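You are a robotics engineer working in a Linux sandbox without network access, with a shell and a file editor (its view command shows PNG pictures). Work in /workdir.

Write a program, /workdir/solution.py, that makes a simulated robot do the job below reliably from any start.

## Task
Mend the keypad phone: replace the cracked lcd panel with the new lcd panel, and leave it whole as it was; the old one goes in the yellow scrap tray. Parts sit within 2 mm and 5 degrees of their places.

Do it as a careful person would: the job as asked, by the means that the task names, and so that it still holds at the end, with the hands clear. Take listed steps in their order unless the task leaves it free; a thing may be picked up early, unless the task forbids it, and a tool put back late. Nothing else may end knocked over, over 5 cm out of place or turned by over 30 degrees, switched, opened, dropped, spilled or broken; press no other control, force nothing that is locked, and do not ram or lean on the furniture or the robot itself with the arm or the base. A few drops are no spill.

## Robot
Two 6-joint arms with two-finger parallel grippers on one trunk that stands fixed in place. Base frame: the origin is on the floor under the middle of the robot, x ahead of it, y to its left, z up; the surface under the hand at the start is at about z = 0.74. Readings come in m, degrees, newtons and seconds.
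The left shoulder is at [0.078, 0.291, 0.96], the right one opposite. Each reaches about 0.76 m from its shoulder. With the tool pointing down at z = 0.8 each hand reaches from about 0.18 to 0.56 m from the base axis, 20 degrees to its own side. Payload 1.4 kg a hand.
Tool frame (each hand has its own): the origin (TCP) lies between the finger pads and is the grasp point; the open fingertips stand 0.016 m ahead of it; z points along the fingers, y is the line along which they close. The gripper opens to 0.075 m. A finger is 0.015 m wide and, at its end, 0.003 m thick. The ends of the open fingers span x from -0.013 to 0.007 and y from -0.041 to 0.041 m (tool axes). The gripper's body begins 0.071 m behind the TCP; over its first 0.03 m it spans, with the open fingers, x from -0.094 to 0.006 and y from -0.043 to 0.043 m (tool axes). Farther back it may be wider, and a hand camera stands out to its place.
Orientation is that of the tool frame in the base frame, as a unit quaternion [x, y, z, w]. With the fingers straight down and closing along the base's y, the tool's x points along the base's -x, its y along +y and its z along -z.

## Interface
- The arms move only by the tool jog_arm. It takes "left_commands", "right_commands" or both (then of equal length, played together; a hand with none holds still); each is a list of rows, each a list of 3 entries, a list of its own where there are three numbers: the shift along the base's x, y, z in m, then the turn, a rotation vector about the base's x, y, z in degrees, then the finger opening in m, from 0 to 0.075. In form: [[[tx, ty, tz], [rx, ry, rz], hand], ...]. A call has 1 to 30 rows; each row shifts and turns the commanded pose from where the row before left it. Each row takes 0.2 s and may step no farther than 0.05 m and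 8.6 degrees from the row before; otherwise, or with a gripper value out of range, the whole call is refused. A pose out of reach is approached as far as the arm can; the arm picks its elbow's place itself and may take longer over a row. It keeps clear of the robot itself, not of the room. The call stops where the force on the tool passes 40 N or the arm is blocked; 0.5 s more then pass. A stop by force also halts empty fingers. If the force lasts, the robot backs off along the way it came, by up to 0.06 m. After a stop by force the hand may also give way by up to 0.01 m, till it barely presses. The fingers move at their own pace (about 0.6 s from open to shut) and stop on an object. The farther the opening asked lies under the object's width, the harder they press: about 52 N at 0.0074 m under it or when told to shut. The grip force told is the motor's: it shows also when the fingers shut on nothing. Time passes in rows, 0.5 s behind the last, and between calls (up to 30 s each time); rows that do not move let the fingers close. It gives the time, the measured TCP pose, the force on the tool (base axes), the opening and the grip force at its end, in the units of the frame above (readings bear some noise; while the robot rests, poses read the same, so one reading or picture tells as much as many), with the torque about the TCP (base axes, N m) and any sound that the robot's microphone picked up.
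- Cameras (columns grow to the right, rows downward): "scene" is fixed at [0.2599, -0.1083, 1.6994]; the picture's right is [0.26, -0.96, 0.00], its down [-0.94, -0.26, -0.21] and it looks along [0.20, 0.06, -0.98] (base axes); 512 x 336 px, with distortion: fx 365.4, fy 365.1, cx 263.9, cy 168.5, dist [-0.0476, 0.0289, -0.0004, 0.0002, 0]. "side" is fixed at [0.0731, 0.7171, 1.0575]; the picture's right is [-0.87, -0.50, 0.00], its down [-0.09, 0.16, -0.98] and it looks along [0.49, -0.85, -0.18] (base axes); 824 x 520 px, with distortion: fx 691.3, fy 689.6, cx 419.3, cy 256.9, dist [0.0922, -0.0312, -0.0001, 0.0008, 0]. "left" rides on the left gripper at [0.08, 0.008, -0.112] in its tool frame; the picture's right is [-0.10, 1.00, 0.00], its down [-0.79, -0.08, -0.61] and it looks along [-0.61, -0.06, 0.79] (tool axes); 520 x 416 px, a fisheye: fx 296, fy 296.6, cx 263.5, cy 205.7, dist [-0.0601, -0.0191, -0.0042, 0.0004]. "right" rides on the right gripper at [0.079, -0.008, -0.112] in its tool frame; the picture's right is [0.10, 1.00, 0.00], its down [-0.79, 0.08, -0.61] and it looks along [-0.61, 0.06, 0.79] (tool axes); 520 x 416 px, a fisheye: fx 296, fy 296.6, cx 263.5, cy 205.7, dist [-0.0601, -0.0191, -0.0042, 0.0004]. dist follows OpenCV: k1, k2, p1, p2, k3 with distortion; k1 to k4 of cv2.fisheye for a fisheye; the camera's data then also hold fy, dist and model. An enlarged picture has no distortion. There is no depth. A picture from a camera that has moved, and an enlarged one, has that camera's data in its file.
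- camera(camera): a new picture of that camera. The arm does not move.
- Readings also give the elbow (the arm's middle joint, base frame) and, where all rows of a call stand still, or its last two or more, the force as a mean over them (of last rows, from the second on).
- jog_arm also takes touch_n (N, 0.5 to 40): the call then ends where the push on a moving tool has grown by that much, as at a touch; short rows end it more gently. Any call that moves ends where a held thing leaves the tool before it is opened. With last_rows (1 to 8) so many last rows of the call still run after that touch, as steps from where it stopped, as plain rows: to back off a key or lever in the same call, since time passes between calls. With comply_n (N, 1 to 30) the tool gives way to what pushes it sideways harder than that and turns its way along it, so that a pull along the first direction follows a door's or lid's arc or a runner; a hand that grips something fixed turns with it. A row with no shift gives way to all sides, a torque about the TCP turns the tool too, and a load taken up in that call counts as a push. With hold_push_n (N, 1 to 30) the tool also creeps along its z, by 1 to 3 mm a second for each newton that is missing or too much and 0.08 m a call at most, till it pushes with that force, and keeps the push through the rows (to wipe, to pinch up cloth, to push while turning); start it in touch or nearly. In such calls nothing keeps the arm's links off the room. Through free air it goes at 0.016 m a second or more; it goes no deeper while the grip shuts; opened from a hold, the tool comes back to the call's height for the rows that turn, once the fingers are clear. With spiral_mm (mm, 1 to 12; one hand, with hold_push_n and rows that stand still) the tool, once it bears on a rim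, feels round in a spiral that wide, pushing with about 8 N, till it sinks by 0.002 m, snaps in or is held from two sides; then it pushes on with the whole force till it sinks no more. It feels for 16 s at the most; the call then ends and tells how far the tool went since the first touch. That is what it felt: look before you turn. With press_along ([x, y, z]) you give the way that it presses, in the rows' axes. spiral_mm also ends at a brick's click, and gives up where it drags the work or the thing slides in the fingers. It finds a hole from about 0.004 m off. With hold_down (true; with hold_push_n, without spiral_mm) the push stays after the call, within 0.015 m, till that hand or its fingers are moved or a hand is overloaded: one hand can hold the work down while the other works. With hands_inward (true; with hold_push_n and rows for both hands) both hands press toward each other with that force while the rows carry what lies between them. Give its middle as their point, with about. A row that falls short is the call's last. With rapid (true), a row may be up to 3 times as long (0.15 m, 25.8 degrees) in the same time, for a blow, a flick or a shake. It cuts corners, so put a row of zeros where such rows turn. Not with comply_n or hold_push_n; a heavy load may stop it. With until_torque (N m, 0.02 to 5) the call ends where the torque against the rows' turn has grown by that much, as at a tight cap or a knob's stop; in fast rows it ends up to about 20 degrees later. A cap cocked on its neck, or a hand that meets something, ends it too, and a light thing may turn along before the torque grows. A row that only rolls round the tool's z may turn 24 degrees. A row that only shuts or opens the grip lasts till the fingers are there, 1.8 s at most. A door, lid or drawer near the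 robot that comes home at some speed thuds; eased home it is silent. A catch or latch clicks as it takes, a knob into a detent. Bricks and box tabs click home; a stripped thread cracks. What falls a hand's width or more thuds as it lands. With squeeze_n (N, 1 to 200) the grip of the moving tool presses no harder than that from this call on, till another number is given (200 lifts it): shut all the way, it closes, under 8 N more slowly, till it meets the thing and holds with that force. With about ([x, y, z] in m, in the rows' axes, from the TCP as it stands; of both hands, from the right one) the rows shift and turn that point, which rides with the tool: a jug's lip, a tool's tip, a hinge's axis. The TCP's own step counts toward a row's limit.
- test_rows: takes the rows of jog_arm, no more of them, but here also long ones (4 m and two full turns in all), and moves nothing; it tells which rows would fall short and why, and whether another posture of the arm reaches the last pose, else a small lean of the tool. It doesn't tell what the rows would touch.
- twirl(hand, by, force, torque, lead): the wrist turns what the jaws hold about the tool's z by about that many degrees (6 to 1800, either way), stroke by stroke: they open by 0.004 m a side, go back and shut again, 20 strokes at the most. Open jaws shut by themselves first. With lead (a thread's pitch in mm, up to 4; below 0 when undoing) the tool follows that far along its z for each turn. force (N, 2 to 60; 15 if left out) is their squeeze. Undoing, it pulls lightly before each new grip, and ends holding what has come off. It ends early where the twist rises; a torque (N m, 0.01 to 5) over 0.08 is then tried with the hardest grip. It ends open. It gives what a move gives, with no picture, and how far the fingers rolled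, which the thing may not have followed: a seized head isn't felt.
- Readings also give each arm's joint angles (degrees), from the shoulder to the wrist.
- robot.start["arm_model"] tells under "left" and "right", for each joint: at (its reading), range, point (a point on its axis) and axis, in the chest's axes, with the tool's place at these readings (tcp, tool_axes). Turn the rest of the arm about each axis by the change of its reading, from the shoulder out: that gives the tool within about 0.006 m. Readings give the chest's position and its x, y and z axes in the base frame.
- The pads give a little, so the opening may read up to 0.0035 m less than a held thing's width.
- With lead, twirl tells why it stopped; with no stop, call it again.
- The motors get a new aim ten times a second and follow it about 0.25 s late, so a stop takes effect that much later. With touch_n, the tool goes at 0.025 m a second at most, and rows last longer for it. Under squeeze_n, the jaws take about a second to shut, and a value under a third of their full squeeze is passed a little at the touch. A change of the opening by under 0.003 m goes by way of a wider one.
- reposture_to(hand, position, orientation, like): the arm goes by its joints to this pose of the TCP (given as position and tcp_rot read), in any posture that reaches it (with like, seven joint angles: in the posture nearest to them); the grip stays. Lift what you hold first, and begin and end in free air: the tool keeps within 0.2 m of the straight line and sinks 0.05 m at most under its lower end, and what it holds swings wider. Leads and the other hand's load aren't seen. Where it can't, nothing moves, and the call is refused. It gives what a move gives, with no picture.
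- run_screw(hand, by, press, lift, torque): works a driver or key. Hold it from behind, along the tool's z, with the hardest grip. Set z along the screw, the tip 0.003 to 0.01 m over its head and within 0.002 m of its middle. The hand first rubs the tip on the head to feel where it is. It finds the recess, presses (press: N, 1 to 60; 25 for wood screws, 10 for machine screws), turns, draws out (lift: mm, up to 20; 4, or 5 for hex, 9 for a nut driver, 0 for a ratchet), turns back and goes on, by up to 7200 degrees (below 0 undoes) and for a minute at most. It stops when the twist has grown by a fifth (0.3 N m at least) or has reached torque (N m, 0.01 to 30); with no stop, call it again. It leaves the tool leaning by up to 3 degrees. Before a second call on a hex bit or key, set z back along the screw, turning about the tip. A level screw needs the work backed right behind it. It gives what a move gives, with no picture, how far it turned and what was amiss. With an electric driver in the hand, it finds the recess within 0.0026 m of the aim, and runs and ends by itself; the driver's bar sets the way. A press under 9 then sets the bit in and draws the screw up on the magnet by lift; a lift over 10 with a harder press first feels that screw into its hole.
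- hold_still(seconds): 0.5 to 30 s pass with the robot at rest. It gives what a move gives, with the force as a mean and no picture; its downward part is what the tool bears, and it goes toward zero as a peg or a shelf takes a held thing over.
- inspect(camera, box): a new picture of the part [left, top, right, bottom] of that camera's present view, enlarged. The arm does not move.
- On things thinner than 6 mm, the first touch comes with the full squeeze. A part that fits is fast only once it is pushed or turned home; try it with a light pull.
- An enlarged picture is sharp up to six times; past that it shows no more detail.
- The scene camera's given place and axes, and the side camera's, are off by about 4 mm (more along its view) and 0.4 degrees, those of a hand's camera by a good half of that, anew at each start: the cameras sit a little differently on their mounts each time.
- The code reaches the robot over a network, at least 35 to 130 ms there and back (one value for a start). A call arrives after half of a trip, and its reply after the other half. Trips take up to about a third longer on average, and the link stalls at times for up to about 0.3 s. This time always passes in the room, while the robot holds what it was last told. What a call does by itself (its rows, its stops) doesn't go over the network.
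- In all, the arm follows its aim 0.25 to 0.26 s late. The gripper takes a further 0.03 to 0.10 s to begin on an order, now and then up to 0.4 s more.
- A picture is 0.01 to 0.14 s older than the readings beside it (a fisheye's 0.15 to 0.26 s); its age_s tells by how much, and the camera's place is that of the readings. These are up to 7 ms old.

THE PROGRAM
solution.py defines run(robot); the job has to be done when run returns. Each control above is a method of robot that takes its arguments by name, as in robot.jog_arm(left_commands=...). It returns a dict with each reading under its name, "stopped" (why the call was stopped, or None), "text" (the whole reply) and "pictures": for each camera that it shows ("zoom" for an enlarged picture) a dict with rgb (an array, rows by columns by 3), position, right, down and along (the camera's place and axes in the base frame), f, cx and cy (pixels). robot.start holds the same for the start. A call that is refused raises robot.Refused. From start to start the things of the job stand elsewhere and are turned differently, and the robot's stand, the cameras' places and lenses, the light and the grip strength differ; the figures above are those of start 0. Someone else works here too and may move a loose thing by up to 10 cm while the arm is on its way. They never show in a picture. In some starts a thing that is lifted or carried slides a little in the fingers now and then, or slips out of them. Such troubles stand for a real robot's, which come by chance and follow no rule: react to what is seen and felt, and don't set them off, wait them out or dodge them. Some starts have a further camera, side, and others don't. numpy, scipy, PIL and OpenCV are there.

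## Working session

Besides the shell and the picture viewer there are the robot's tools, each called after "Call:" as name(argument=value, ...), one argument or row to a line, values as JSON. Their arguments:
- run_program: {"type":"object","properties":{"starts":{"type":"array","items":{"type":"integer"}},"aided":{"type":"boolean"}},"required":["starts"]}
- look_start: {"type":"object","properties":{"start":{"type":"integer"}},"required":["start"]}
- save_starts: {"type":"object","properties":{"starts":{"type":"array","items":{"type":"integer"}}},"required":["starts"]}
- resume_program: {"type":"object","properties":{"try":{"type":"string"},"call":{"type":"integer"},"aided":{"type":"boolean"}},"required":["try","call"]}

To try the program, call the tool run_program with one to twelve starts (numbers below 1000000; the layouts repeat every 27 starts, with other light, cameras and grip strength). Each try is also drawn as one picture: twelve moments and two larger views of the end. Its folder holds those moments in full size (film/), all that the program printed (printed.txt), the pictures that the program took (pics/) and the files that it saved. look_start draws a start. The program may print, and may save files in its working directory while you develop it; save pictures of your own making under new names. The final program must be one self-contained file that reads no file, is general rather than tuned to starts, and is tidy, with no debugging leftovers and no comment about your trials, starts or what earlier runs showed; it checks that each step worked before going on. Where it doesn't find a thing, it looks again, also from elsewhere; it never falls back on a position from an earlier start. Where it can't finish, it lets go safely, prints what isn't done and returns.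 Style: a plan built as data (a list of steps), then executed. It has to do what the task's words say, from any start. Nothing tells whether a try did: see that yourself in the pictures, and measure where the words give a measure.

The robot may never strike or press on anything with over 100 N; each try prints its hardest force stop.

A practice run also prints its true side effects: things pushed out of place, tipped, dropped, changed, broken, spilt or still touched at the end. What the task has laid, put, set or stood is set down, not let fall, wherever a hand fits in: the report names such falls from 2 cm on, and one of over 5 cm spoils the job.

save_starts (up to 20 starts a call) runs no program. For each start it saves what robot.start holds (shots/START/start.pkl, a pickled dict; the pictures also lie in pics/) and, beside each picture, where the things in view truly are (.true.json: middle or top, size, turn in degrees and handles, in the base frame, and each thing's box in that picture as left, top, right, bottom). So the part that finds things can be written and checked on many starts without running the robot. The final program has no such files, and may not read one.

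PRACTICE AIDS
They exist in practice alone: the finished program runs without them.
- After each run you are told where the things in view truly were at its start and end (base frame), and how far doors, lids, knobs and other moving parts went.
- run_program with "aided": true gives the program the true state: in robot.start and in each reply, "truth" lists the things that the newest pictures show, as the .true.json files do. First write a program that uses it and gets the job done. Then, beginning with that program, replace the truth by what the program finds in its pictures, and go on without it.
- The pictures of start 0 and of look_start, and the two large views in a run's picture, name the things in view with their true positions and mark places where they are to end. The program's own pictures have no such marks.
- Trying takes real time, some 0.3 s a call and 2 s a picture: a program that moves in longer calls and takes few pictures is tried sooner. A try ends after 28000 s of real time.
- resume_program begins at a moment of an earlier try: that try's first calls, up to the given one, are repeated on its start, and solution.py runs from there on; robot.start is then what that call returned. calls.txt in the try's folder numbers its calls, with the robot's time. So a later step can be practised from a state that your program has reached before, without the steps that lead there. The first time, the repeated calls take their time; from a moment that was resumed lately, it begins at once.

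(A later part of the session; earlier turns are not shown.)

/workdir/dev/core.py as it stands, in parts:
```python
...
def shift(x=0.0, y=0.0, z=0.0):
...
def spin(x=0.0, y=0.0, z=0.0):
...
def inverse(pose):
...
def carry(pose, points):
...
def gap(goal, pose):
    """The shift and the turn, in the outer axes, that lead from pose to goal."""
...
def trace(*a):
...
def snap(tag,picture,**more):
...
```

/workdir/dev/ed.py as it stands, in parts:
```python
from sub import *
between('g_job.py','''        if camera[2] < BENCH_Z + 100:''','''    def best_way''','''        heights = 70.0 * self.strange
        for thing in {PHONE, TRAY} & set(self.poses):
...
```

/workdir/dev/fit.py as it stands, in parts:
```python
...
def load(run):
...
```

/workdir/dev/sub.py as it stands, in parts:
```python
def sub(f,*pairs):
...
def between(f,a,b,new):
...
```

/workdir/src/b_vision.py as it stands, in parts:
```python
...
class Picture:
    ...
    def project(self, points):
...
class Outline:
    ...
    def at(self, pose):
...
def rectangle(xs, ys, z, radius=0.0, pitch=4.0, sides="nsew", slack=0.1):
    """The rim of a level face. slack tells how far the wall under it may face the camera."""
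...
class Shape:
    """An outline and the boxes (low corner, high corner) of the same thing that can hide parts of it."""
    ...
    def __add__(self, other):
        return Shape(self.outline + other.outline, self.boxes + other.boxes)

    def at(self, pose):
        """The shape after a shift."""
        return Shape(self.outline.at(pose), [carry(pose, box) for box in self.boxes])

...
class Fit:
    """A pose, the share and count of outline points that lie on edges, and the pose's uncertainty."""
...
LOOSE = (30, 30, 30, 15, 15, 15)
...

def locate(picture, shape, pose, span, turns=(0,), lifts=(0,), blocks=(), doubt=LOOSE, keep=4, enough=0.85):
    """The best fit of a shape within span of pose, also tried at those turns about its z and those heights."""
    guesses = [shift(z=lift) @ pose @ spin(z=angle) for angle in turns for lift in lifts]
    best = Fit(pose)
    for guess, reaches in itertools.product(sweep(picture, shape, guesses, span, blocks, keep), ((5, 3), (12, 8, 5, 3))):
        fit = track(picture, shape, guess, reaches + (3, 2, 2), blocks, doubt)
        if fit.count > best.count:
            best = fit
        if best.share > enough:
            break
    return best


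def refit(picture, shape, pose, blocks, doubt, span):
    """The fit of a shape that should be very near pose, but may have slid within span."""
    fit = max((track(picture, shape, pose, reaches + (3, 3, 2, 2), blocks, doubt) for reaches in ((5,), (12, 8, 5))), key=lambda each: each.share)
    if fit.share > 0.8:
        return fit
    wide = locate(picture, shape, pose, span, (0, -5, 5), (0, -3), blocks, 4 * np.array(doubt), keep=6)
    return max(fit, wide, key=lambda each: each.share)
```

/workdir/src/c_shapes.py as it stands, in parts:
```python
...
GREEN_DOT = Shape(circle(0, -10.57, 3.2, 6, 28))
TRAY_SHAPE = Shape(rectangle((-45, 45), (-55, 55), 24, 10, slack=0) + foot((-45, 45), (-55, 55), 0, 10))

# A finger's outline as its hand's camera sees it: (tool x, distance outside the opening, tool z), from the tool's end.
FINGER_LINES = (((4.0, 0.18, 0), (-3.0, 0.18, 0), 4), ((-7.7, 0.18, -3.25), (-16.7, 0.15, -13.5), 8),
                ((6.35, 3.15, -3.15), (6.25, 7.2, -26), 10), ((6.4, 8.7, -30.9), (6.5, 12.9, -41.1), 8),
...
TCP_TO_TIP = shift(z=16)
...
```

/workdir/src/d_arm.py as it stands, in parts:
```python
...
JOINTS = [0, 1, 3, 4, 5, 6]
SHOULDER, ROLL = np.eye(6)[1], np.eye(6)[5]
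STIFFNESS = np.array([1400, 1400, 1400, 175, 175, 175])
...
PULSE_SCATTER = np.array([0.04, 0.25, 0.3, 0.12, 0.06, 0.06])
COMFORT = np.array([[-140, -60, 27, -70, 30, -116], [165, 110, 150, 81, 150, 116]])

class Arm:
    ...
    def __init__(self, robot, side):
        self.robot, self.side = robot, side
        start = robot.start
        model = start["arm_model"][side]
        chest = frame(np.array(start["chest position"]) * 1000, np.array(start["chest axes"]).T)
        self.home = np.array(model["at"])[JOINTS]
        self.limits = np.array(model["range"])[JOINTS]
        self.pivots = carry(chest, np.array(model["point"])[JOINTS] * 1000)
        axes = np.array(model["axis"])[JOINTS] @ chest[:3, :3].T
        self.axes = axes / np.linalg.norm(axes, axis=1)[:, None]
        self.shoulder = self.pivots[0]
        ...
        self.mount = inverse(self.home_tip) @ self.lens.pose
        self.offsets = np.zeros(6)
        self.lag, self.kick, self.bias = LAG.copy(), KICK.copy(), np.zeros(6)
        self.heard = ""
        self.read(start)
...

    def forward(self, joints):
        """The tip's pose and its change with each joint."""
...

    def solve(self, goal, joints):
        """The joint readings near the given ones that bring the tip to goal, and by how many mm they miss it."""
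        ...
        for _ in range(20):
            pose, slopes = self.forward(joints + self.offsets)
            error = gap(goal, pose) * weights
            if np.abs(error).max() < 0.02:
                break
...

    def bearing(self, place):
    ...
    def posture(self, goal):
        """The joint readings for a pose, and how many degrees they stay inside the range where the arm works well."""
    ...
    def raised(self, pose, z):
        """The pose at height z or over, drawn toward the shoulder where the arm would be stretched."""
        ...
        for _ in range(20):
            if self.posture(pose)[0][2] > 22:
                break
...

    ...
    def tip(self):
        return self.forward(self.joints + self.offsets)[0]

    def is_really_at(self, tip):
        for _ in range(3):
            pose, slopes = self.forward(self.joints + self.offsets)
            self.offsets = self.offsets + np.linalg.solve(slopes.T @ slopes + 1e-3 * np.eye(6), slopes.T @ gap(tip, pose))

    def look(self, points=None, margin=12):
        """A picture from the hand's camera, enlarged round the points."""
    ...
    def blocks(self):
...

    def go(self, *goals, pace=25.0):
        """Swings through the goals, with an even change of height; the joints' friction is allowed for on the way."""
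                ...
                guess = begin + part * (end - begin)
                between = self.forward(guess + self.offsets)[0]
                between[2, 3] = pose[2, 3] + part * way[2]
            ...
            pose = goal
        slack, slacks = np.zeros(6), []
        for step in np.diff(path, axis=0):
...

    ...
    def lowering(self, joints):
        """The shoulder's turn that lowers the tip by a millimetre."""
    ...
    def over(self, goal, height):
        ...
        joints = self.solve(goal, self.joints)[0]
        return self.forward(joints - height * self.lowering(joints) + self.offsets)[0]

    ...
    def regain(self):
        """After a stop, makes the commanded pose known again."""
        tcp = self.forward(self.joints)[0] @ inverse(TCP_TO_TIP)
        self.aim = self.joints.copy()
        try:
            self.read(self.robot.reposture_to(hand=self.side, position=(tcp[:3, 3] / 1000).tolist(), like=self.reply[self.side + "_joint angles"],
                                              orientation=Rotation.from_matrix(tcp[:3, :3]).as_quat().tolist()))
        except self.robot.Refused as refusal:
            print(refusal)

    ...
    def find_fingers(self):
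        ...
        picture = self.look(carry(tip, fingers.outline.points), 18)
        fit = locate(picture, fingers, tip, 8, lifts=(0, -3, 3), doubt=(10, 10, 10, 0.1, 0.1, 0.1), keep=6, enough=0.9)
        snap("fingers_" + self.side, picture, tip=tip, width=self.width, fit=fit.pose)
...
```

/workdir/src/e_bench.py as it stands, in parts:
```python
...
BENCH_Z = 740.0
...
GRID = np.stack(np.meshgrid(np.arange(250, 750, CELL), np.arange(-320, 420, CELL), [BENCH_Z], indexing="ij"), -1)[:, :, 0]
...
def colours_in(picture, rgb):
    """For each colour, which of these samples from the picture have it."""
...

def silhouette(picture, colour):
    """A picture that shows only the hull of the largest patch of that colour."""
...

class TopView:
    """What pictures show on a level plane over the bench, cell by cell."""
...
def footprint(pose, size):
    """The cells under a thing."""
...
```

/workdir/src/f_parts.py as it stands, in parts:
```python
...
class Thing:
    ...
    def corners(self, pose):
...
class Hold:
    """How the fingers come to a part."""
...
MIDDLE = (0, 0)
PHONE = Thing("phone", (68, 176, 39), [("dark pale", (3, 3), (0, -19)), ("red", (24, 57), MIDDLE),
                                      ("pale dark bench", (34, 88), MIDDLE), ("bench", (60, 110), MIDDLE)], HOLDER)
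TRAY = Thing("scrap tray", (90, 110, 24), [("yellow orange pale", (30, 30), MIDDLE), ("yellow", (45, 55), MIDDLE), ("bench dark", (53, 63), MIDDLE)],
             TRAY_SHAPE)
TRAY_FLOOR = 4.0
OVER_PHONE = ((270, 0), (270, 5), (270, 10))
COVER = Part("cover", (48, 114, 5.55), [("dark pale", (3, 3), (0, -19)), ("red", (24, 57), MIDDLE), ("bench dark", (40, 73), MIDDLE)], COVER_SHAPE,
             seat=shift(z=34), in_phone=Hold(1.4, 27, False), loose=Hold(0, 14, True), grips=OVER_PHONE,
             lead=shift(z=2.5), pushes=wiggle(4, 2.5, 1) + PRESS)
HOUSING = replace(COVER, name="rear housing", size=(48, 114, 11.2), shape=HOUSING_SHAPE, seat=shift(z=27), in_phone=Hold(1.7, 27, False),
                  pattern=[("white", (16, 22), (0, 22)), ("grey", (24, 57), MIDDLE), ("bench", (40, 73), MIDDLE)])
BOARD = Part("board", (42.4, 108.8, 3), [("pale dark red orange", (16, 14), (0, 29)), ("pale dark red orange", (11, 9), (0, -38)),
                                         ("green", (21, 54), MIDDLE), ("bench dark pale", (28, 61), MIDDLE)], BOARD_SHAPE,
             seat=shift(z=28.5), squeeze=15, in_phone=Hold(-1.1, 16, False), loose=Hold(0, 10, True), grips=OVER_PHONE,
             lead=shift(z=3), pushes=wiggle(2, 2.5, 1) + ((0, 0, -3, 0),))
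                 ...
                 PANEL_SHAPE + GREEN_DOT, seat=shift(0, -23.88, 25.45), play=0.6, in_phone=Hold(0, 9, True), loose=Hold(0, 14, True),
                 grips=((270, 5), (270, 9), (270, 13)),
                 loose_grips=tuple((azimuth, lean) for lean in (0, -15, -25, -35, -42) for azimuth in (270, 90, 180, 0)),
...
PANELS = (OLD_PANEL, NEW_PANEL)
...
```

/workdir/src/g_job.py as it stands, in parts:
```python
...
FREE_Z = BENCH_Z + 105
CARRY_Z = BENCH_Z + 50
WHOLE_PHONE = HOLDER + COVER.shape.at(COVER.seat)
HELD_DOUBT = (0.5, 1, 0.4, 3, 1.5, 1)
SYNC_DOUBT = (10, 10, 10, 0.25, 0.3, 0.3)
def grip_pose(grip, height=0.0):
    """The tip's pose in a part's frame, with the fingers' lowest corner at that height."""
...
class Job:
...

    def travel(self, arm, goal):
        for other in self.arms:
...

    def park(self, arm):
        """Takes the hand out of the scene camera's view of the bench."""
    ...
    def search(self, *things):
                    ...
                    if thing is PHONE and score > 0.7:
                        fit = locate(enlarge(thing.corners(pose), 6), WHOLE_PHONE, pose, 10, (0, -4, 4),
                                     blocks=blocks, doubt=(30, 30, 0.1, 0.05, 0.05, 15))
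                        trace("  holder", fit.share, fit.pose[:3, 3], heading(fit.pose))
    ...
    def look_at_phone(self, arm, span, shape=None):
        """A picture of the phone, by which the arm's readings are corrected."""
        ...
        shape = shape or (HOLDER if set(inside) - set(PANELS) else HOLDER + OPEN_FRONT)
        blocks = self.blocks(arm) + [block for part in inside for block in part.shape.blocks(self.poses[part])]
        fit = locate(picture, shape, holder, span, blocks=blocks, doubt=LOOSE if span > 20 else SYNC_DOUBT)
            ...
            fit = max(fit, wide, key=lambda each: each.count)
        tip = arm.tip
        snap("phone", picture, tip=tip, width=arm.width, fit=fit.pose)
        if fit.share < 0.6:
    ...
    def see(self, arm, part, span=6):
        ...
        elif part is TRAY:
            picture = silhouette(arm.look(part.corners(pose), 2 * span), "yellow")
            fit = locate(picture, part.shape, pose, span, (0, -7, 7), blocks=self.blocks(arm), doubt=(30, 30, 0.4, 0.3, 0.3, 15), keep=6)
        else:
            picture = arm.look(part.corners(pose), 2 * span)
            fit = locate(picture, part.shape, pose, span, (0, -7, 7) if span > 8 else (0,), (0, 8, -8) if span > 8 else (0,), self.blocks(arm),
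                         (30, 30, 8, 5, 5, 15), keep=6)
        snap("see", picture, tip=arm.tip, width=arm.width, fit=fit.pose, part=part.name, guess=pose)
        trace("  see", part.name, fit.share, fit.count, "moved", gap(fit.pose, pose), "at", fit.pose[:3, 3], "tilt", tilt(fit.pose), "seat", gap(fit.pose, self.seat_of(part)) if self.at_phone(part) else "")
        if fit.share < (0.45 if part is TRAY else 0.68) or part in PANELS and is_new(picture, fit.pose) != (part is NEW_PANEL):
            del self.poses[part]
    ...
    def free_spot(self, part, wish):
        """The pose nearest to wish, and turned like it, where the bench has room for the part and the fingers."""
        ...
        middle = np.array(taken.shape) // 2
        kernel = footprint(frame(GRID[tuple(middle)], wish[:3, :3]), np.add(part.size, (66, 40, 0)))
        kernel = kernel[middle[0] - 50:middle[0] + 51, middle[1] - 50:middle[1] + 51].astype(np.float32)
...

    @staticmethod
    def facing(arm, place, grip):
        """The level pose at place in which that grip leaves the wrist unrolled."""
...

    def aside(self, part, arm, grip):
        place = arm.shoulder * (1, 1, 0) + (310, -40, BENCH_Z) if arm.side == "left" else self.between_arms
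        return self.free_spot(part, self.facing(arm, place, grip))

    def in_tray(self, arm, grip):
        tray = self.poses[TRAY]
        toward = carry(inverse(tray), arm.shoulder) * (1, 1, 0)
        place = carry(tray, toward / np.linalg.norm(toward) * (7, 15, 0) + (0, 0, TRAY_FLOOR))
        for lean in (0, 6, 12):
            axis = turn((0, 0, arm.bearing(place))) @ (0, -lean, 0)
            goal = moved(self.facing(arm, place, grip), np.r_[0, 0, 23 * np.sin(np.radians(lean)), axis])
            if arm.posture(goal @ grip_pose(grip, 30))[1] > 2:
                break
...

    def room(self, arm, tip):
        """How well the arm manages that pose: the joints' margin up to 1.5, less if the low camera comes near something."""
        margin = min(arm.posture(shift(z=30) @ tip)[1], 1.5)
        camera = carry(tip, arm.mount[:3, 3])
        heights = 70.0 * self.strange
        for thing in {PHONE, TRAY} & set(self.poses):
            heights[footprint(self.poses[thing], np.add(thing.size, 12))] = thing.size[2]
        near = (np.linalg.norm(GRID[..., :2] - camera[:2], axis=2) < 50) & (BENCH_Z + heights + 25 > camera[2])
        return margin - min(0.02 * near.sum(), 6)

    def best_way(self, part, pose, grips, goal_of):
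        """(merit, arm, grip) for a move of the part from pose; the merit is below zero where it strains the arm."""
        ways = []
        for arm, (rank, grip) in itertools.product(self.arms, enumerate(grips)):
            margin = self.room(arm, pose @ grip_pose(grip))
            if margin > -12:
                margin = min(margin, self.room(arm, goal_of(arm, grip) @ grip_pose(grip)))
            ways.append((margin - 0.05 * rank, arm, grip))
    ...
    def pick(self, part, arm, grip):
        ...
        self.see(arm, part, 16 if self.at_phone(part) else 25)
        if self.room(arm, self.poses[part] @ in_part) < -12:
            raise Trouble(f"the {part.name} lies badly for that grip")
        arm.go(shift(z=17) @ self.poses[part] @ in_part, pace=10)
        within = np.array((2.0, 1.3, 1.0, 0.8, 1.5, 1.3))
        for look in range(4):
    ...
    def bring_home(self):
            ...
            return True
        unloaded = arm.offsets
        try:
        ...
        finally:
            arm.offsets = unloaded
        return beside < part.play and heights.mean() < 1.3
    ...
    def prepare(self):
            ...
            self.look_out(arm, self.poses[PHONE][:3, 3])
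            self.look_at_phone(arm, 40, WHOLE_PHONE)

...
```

```bash
cd /workdir/dev && cp -r ../src ../v/src_030 && python3 - <<'E'
from sub import *
# ---- arm
sub('d_arm.py',
('COMFORT = np.array([[-140, -60, 27, -70, 30, -116], [165, 110, 150, 81, 150, 116]])',
 '''COMFORT = np.array([[-140, -60, 33, -70, 30, -116], [165, 110, 150, 81, 150, 116]])
# The readings are truest with the arm straight ahead. How far they are likely off: six joints (degrees), then a shift (mm).
STRAIGHT_AHEAD = np.array([0, 45, 75, 60, 90, 0])
LIKELY_ERRORS = np.array([0.6, 0.6, 0.9, 4, 1.7, 1.6, 5, 5, 1.5])'''),
('        self.offsets = np.zeros(6)\n','        self.assume(np.zeros(9))\n'),
('''    def solve(self, goal, joints):''','''    def assume(self, errors):
        self.errors = errors
        self.drift = shift(*errors[6:] + (self.forward(STRAIGHT_AHEAD)[0] - self.forward(STRAIGHT_AHEAD + errors[:6])[0])[:3, 3])

    def actual(self, joints):
        """As forward, with the readings' errors allowed for."""
        pose, slopes = self.forward(joints + self.errors[:6])
        return self.drift @ pose, slopes

    def solve(self, goal, joints):'''),
('''            pose, slopes = self.forward(joints + self.offsets)
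            error = gap(goal, pose) * weights''','''            pose, slopes = self.actual(joints)
            error = gap(goal, pose) * weights'''),
('return self.forward(self.joints + self.offsets)[0]\n','return self.actual(self.joints)[0]\n'),
('''        for _ in range(3):
            pose, slopes = self.forward(self.joints + self.offsets)
            self.offsets = self.offsets + np.linalg.solve(slopes.T @ slopes + 1e-3 * np.eye(6), slopes.T @ gap(tip, pose))
''','''        """Takes the likeliest errors that explain where the tip is."""
        for _ in range(3):
            pose, slopes = self.actual(self.joints)
            slopes[:3] -= self.forward(STRAIGHT_AHEAD + self.errors[:6])[1][:3]
            slopes = np.c_[slopes, np.eye(6, 3)]
            self.assume(LIKELY_ERRORS * (np.linalg.pinv(slopes * LIKELY_ERRORS) @ (gap(tip, pose) + slopes @ self.errors)))
'''),
('between = self.forward(guess + self.offsets)[0]','between = self.actual(guess)[0]'),
('return self.forward(joints - height * self.lowering(joints) + self.offsets)[0]','return self.actual(joints - height * self.lowering(joints))[0]'),
('pose, slopes = self.forward(self.joints + self.offsets)\n        slopes[:3] +=','pose, slopes = self.actual(self.joints)\n        slopes[:3] +='),
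('if self.posture(pose)[0][2] > 22:','if self.posture(pose)[0][2] > 28:'),
('''        tcp = self.forward(self.joints)[0] @ inverse(TCP_TO_TIP)
        self.aim = self.joints.copy()
''','''        aim, self.aim = self.rest - SHOULDER * self.lag / 2, self.joints
        tcp = self.forward(aim)[0] @ inverse(TCP_TO_TIP)
'''),
('''orientation=Rotation.from_matrix(tcp[:3, :3]).as_quat().tolist()))
''','''orientation=Rotation.from_matrix(tcp[:3, :3]).as_quat().tolist()))
            self.aim = aim
'''))
between('d_arm.py','    def go(self','        slack, slacks =','''    def way(self, start, begin, goal, pace):
        """The poses and joint readings on a swing from start (at the readings begin) to goal, with an even change of height."""
        end, span = self.posture(goal)[0], goal[:3, 3] - start[:3, 3]
        count = int(max(np.linalg.norm(span) / pace, np.abs(end - begin).max() / 9)) + 1
        for part in np.arange(1, count + 1) / count:
            guess = begin + part * (end - begin)
            pose = self.actual(guess)[0]
            pose[2, 3] = start[2, 3] + part * span[2]
            yield pose, self.solve(pose, guess)[0]

    def go(self, *goals, pace=25.0):
        """Swings through the goals; the joints' friction is allowed for on the way."""
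        path = [self.joints]
        for start, goal in zip((self.tip, *goals), goals):
            path += [joints for _, joints in self.way(start, path[-1], goal, pace)]
''')
sub('d_arm.py',('fit = locate(picture, fingers, tip, 8, lifts=(0, -3, 3), doubt','fit = locate(picture, fingers, about(tip, lifts=(0, -3, 3)), 8, doubt'))
# ---- vision
between('b_vision.py','def locate(','    for guess, reaches','''def about(pose, turns=(0,), lifts=(0,)):
    return [shift(z=lift) @ pose @ spin(z=angle) for angle in turns for lift in lifts]


def locate(picture, shape, guesses, span, blocks=(), doubt=LOOSE, keep=4, enough=0.85):
    """The best fit of a shape within span of one of the guessed poses."""
    best = Fit(guesses[0])
''')
sub('b_vision.py',('wide = locate(picture, shape, pose, span, (0, -5, 5), (0, -3), blocks,','wide = locate(picture, shape, about(pose, (0, -5, 5), (0, -3)), span, blocks,'),
('''        return Shape(self.outline + other.outline, self.boxes + other.boxes)
''','''        return Shape(self.outline + other.outline, self.boxes + other.boxes)

    def behind(self, others):
        return Shape(self.outline, self.boxes + [box for other in others for box in other.boxes])
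'''))
between('e_bench.py','def silhouette','class TopView','''def cover_patch(picture, colour, points, pose, span):
    """The level pose near pose at which the hull of a thing's points covers its colour and no bench, and how well it does."""
    colours = colours_in(picture, picture.rgb[::3, ::3])
    votes = colours[colour].astype(int) - colours["bench"]

    def covered(trial):
        hull = cv2.convexHull((picture.project(carry(trial, points)) * 16 / 3).astype(np.int32))
        return cv2.fillConvexPoly(np.zeros(votes.shape, np.uint8), hull, 1, shift=4) > 0

    for step in np.geomspace(span / 2, 0.5, 16):
        trials = [pose @ shift(x, y) @ spin(z=angle) for x, y, angle in itertools.product((0, -step, step), repeat=3)]
        pose = max(trials, key=lambda trial: votes[covered(trial)].sum())
    inside = covered(pose)
    return Fit(pose, votes[inside].sum() / max(colours[colour].sum(), 0.2 * inside.sum(), 1))


''')
between('c_shapes.py','TRAY_SHAPE =','\n# A finger','''TRAY_SHAPE = Shape(rectangle((-45, 45), (-55, 55), 24, 10, 50) + rectangle((-45, 45), (-55, 55), 0, 10, 50))
''')
sub('f_parts.py',('PHONE = Thing("phone", (68, 176, 39)','PHONE = Thing("phone", (68, 176, 34)'),
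('in_phone=Hold(-1.1, 16, False)','in_phone=Hold(-2, 3.8, True)'),
('OVER_PHONE = ((270, 0), (270, 5), (270, 10))','OVER_PHONE = ((270, 0), (270, 5), (270, 10), (270, 14))'),
('grips=((270, 5), (270, 9), (270, 13)),','grips=((270, 5), (270, 9), (270, 13), (270, 17)),'))
# ---- job
between('g_job.py','    def travel(','    def park(','''    def heights(self):
        """How high things stand over the bench, cell by cell."""
        heights = np.where(self.strange, 70.0, 8.0 * ~self.bare)
        known = [(footprint(pose, np.add(thing.size, 8)), thing.corners(pose)[:, 2].max() - BENCH_Z) for thing, pose in self.poses.items()]
        for thing in {PHONE, TRAY} & set(self.poses):
            heights[footprint(self.poses[thing], np.add(thing.size, 24))] = 8
        for cells, _ in known:
            heights[cells] = 0
        for cells, top in known:
            heights[cells] = np.maximum(heights[cells], top)
        return heights

    def travel(self, arm, goal):
        """Takes the hand to goal: high up when it is empty, and no higher than it must with a load."""
        for other in self.arms:
            if other is not arm:
                self.park(other)
        self.parked.discard(arm.side)
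        if not self.load:
            return arm.go(arm.raised(arm.tip, FREE_Z), arm.raised(goal, FREE_Z), arm.raised(goal, 0), pace=35)
        _, part, held = self.load
        poses, heights, lifts = [arm.tip, *(pose for pose, _ in arm.way(arm.tip, arm.joints, goal, 12))], self.heights(), []
        for pose in poses:
            top = heights[footprint(pose @ held, np.add(part.size, (36, 24, 0)))].max(initial=0)
            lifts.append(min(top + HEADROOM, 48) + BENCH_Z - part.corners(pose @ held)[:, 2].min() + pose[2, 3])
        arm.go(*(arm.raised(shift(z=max(lifts[max(i - 1, 0):i + 2]) - pose[2, 3]) @ pose, 0) for i, pose in enumerate(poses)), arm.raised(goal, 0), pace=14)

''')
sub('g_job.py',
('CARRY_Z = BENCH_Z + 50\n','CARRY_Z = BENCH_Z + 48\nHEADROOM = 16\n'),
('WHOLE_PHONE, pose, 10, (0, -4, 4),\n                                     blocks=blocks, doubt=','WHOLE_PHONE, about(pose, (0, -4, 4)), 10, blocks,\n                                     '),
('''fit = locate(picture, part.shape, pose, span, (0, -7, 7) if span > 8 else (0,), (0, 8, -8) if span > 8 else (0,), self.blocks(arm),
                         (30, 30, 8, 5, 5, 15), keep=6)''','''guesses = about(pose, (0, -7, 7), (0, 7)) if span > 8 else [pose]
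            fit = locate(picture, part.shape, guesses, span, self.blocks(arm), (30, 30, 8, 5, 5, 15), keep=6)'''),
('''            picture = silhouette(arm.look(part.corners(pose), 2 * span), "yellow")
            fit = locate(picture, part.shape, pose, span, (0, -7, 7), blocks=self.blocks(arm), doubt=(30, 30, 0.4, 0.3, 0.3, 15), keep=6)
''','''            picture = arm.look(part.corners(pose), 2 * span)
            fit = cover_patch(picture, "yellow", part.shape.outline.points, pose, span)
'''),
('fit.share < (0.45 if part is TRAY else 0.68)','fit.share < (0.85 if part is TRAY else 0.68)'),
('unloaded = arm.offsets','unloaded = arm.errors'),('arm.offsets = unloaded','arm.assume(unloaded)'),
('np.add(part.size, (66, 40, 0))','np.add(part.size, (44, 24, 0))'),
('''        margin = min(arm.posture(shift(z=30) @ tip)[1], 1.5)
        camera = carry(tip, arm.mount[:3, 3])
        heights = 70.0 * self.strange
        for thing in {PHONE, TRAY} & set(self.poses):
            heights[footprint(self.poses[thing], np.add(thing.size, 12))] = thing.size[2]
        near = (np.linalg.norm(GRID[..., :2] - camera[:2], axis=2) < 50) & (BENCH_Z + heights + 25 > camera[2])
''','''        margin = min(arm.posture(shift(z=20) @ tip)[1], 2)
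        camera = carry(tip, arm.mount[:3, 3])
        near = (np.linalg.norm(GRID[..., :2] - camera[:2], axis=2) < 50) & (BENCH_Z + heights + 25 > camera[2])
'''),
('def room(self, arm, tip):','@staticmethod\n    def room(arm, tip, heights):'),
("the joints' margin up to 1.5,","the joints' margin up to 2,"),
('''        ways = []
        for arm, (rank''','''        ways, heights = [], self.heights()
        for arm, (rank'''),
('margin = self.room(arm, pose @ grip_pose(grip))','margin = self.room(arm, pose @ grip_pose(grip), heights)'),
('self.room(arm, goal_of(arm, grip) @ grip_pose(grip)))','self.room(arm, goal_of(arm, grip) @ grip_pose(grip), heights))'),
('if self.room(arm, self.poses[part] @ in_part) < -12:','if self.room(arm, self.poses[part] @ in_part, self.heights()) < -14:'),
('if arm.posture(goal @ grip_pose(grip, 30))[1] > 2:','if arm.posture(goal @ grip_pose(grip, 30))[1] > 8:'),
('within = np.array((2.0, 1.3, 1.0, 0.8, 1.5, 1.3))','within = np.array((2.0, min(1.3, hold.spare / 5), 1.0, 0.8, 1.5, 1.3))'),
('''            self.look_at_phone(arm, 40, WHOLE_PHONE)''','''            self.look_at_phone(arm, 30, WHOLE_PHONE)'''),
)
between('g_job.py','        blocks = self.blocks(arm) + [block for part in inside','        tip = arm.tip\n        snap("phone"','''        shape = shape.behind(part.shape.at(shift(*carry(inverse(holder), self.poses[part][:3, 3]))) for part in inside)
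        fit = locate(picture, shape, [holder], span, self.blocks(arm), LOOSE if span > 20 else SYNC_DOUBT)
        if fit.share < 0.8:
            bent = [arm.tip @ inverse(arm.actual(arm.joints + WRIST * angle)[0]) @ holder for angle in (0, -4, 4, -8, 8)]
            wide = locate(picture, shape, [guess for pose in bent for guess in about(pose, (0, -4, 4), (0, -8, 8))], 35, self.blocks(arm), keep=12, enough=0.8)
            trace("  wide", fit.share, fit.count, wide.share, wide.count)
            fit = max(fit, wide, key=lambda each: each.count)
''')
sub('d_arm.py',('SHOULDER, ROLL = np.eye(6)[1], np.eye(6)[5]','SHOULDER, WRIST, ROLL = np.eye(6)[[1, 3, 5]]'))
between('g_job.py','    def aside(','    def in_tray','''    def aside(self, part, arm, grip):
        """Where to lay a part down: the big ones side by side next to the holder, the one that comes off last the nearest."""
        holder = self.poses[PHONE]
        if part in PANELS or arm.side == "right":
            return self.free_spot(part, self.facing(arm, self.between_arms, grip))
        inward = (arm.shoulder - holder[:3, 3]) * (1, 1, 0)
        across = 80 + 72 * (BOARD, HOUSING, COVER).index(part)
        spot = self.free_spot(part, shift(*inward * across / max(abs(inward @ holder[:3, 0]), 300)) @ holder)
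        return spot @ spin(z=min(0, arm.bearing(spot[:3, 3]) - arm.bearing(holder[:3, 3])))

''')
E
cd .. && grep -n "offsets\|locate(" src/*.py | cut -c1-170; ./mk.sh dev/ehead.py dev/all.py; cat dev/t17.py
```

```text
src/b_vision.py:183:        offsets, strength = find_edges(picture, pixels, normals, reach)
src/b_vision.py:184:        edges = pixels + normals * offsets[:, None]
src/b_vision.py:236:def locate(picture, shape, guesses, span, blocks=(), doubt=LOOSE, keep=4, enough=0.85):
src/b_vision.py:253:    wide = locate(picture, shape, about(pose, (0, -5, 5), (0, -3)), span, blocks, 4 * np.array(doubt), keep=6)
src/d_arm.py:274:        fit = locate(picture, fingers, about(tip, lifts=(0, -3, 3)), 8, doubt=(10, 10, 10, 0.1, 0.1, 0.1), keep=6, enough=0.9)
src/g_job.py:102:                        fit = locate(enlarge(thing.corners(pose), 6), WHOLE_PHONE, about(pose, (0, -4, 4)), 10, blocks,
src/g_job.py:140:        fit = locate(picture, shape, [holder], span, self.blocks(arm), LOOSE if span > 20 else SYNC_DOUBT)
src/g_job.py:143:            wide = locate(picture, shape, [guess for pose in bent for guess in about(pose, (0, -4, 4), (0, -8, 8))], 35, self.blocks(arm), keep=12, enoug
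src/g_job.py:170:            fit = locate(picture, part.shape, guesses, span, self.blocks(arm), (30, 30, 8, 5, 5, 15), keep=6)
from off import *
class R: pass
for s in range(27):
    r=R(); r.start=start(s); j=Job(r); th=things(s)
    pics=[j.scene]
    c=TopView(pics).colours
    j.bare=np.ones(GRID.shape[:2],bool); j.strange=np.zeros(GRID.shape[:2],bool)
    y0=th['front housing']['centre'][1]*1000
    j.strange|=footprint(shift(480,y0-400,740),(100,200))
    j.poses[PHONE]=shift(530,y0,740); j.poses[TRAY]=tpose(th['scrap tray']); j.poses[NEW_PANEL]=tpose(th['new lcd panel'])
    stop=frame(j.between_arms,turn((0,0,-90)))
    m,a,g=j.best_way(OLD_PANEL,stop,OLD_PANEL.loose_grips+OLD_PANEL.grips,j.in_tray); T=j.in_tray(a,g)
    m2,a2,g2=j.best_way(NEW_PANEL,j.poses[NEW_PANEL],OLD_PANEL.loose_grips+OLD_PANEL.grips,lambda *_:stop)
    print(s,'tray',round(m,1),a.side,g,round(tilt(T)),'panel',round(m2,1),a2.side,g2)
```

```bash
cd /workdir; ls; ls src dev; wc -l src/*.py; cat mk.sh
```

```text
dev
dump.py
mk.sh
mont.py
pics
runs
shots
solution.py
src
start0
v
dev:
__pycache__
all.py
core.py
devtools.py
e1.py
e10.py
e11.py
e2.py
e3.py
e4.py
e5.py
e6.py
e7.py
e8.py
e9.py
ed.py
ehead.py
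fit.py
kin.py
lab.py
lg.py
mont.py
off.py
plot.py
r.sh
res.py
slides.py
sn.py
sub.py
sum.sh
t1.py
t10.py
t11.py
t12.py
t13.py
t14.py
t15.py
t16.py
t17.py
t18.py
t19.py
t2.py
t20.py
t21.py
t22.py
t23.py
t24.py
t3.py
t4.py
t5.py
t6.py
t7.py
t8.py
t9.py
trace.txt

src:
a_geom.py
b_vision.py
c_shapes.py
d_arm.py
e_bench.py
f_parts.py
g_job.py
   87 src/a_geom.py
  256 src/b_vision.py
   54 src/c_shapes.py
  281 src/d_arm.py
   87 src/e_bench.py
   71 src/f_parts.py
  496 src/g_job.py
 1332 total
#!/bin/bash
# dev build: core + dev tools + experiment
cd /workdir; cat src/[a-y]_*.py dev/devtools.py > dev/core.py; cat dev/core.py "$@" > solution.py; python3 -c "import ast;ast.parse(open('solution.py').read())"
```

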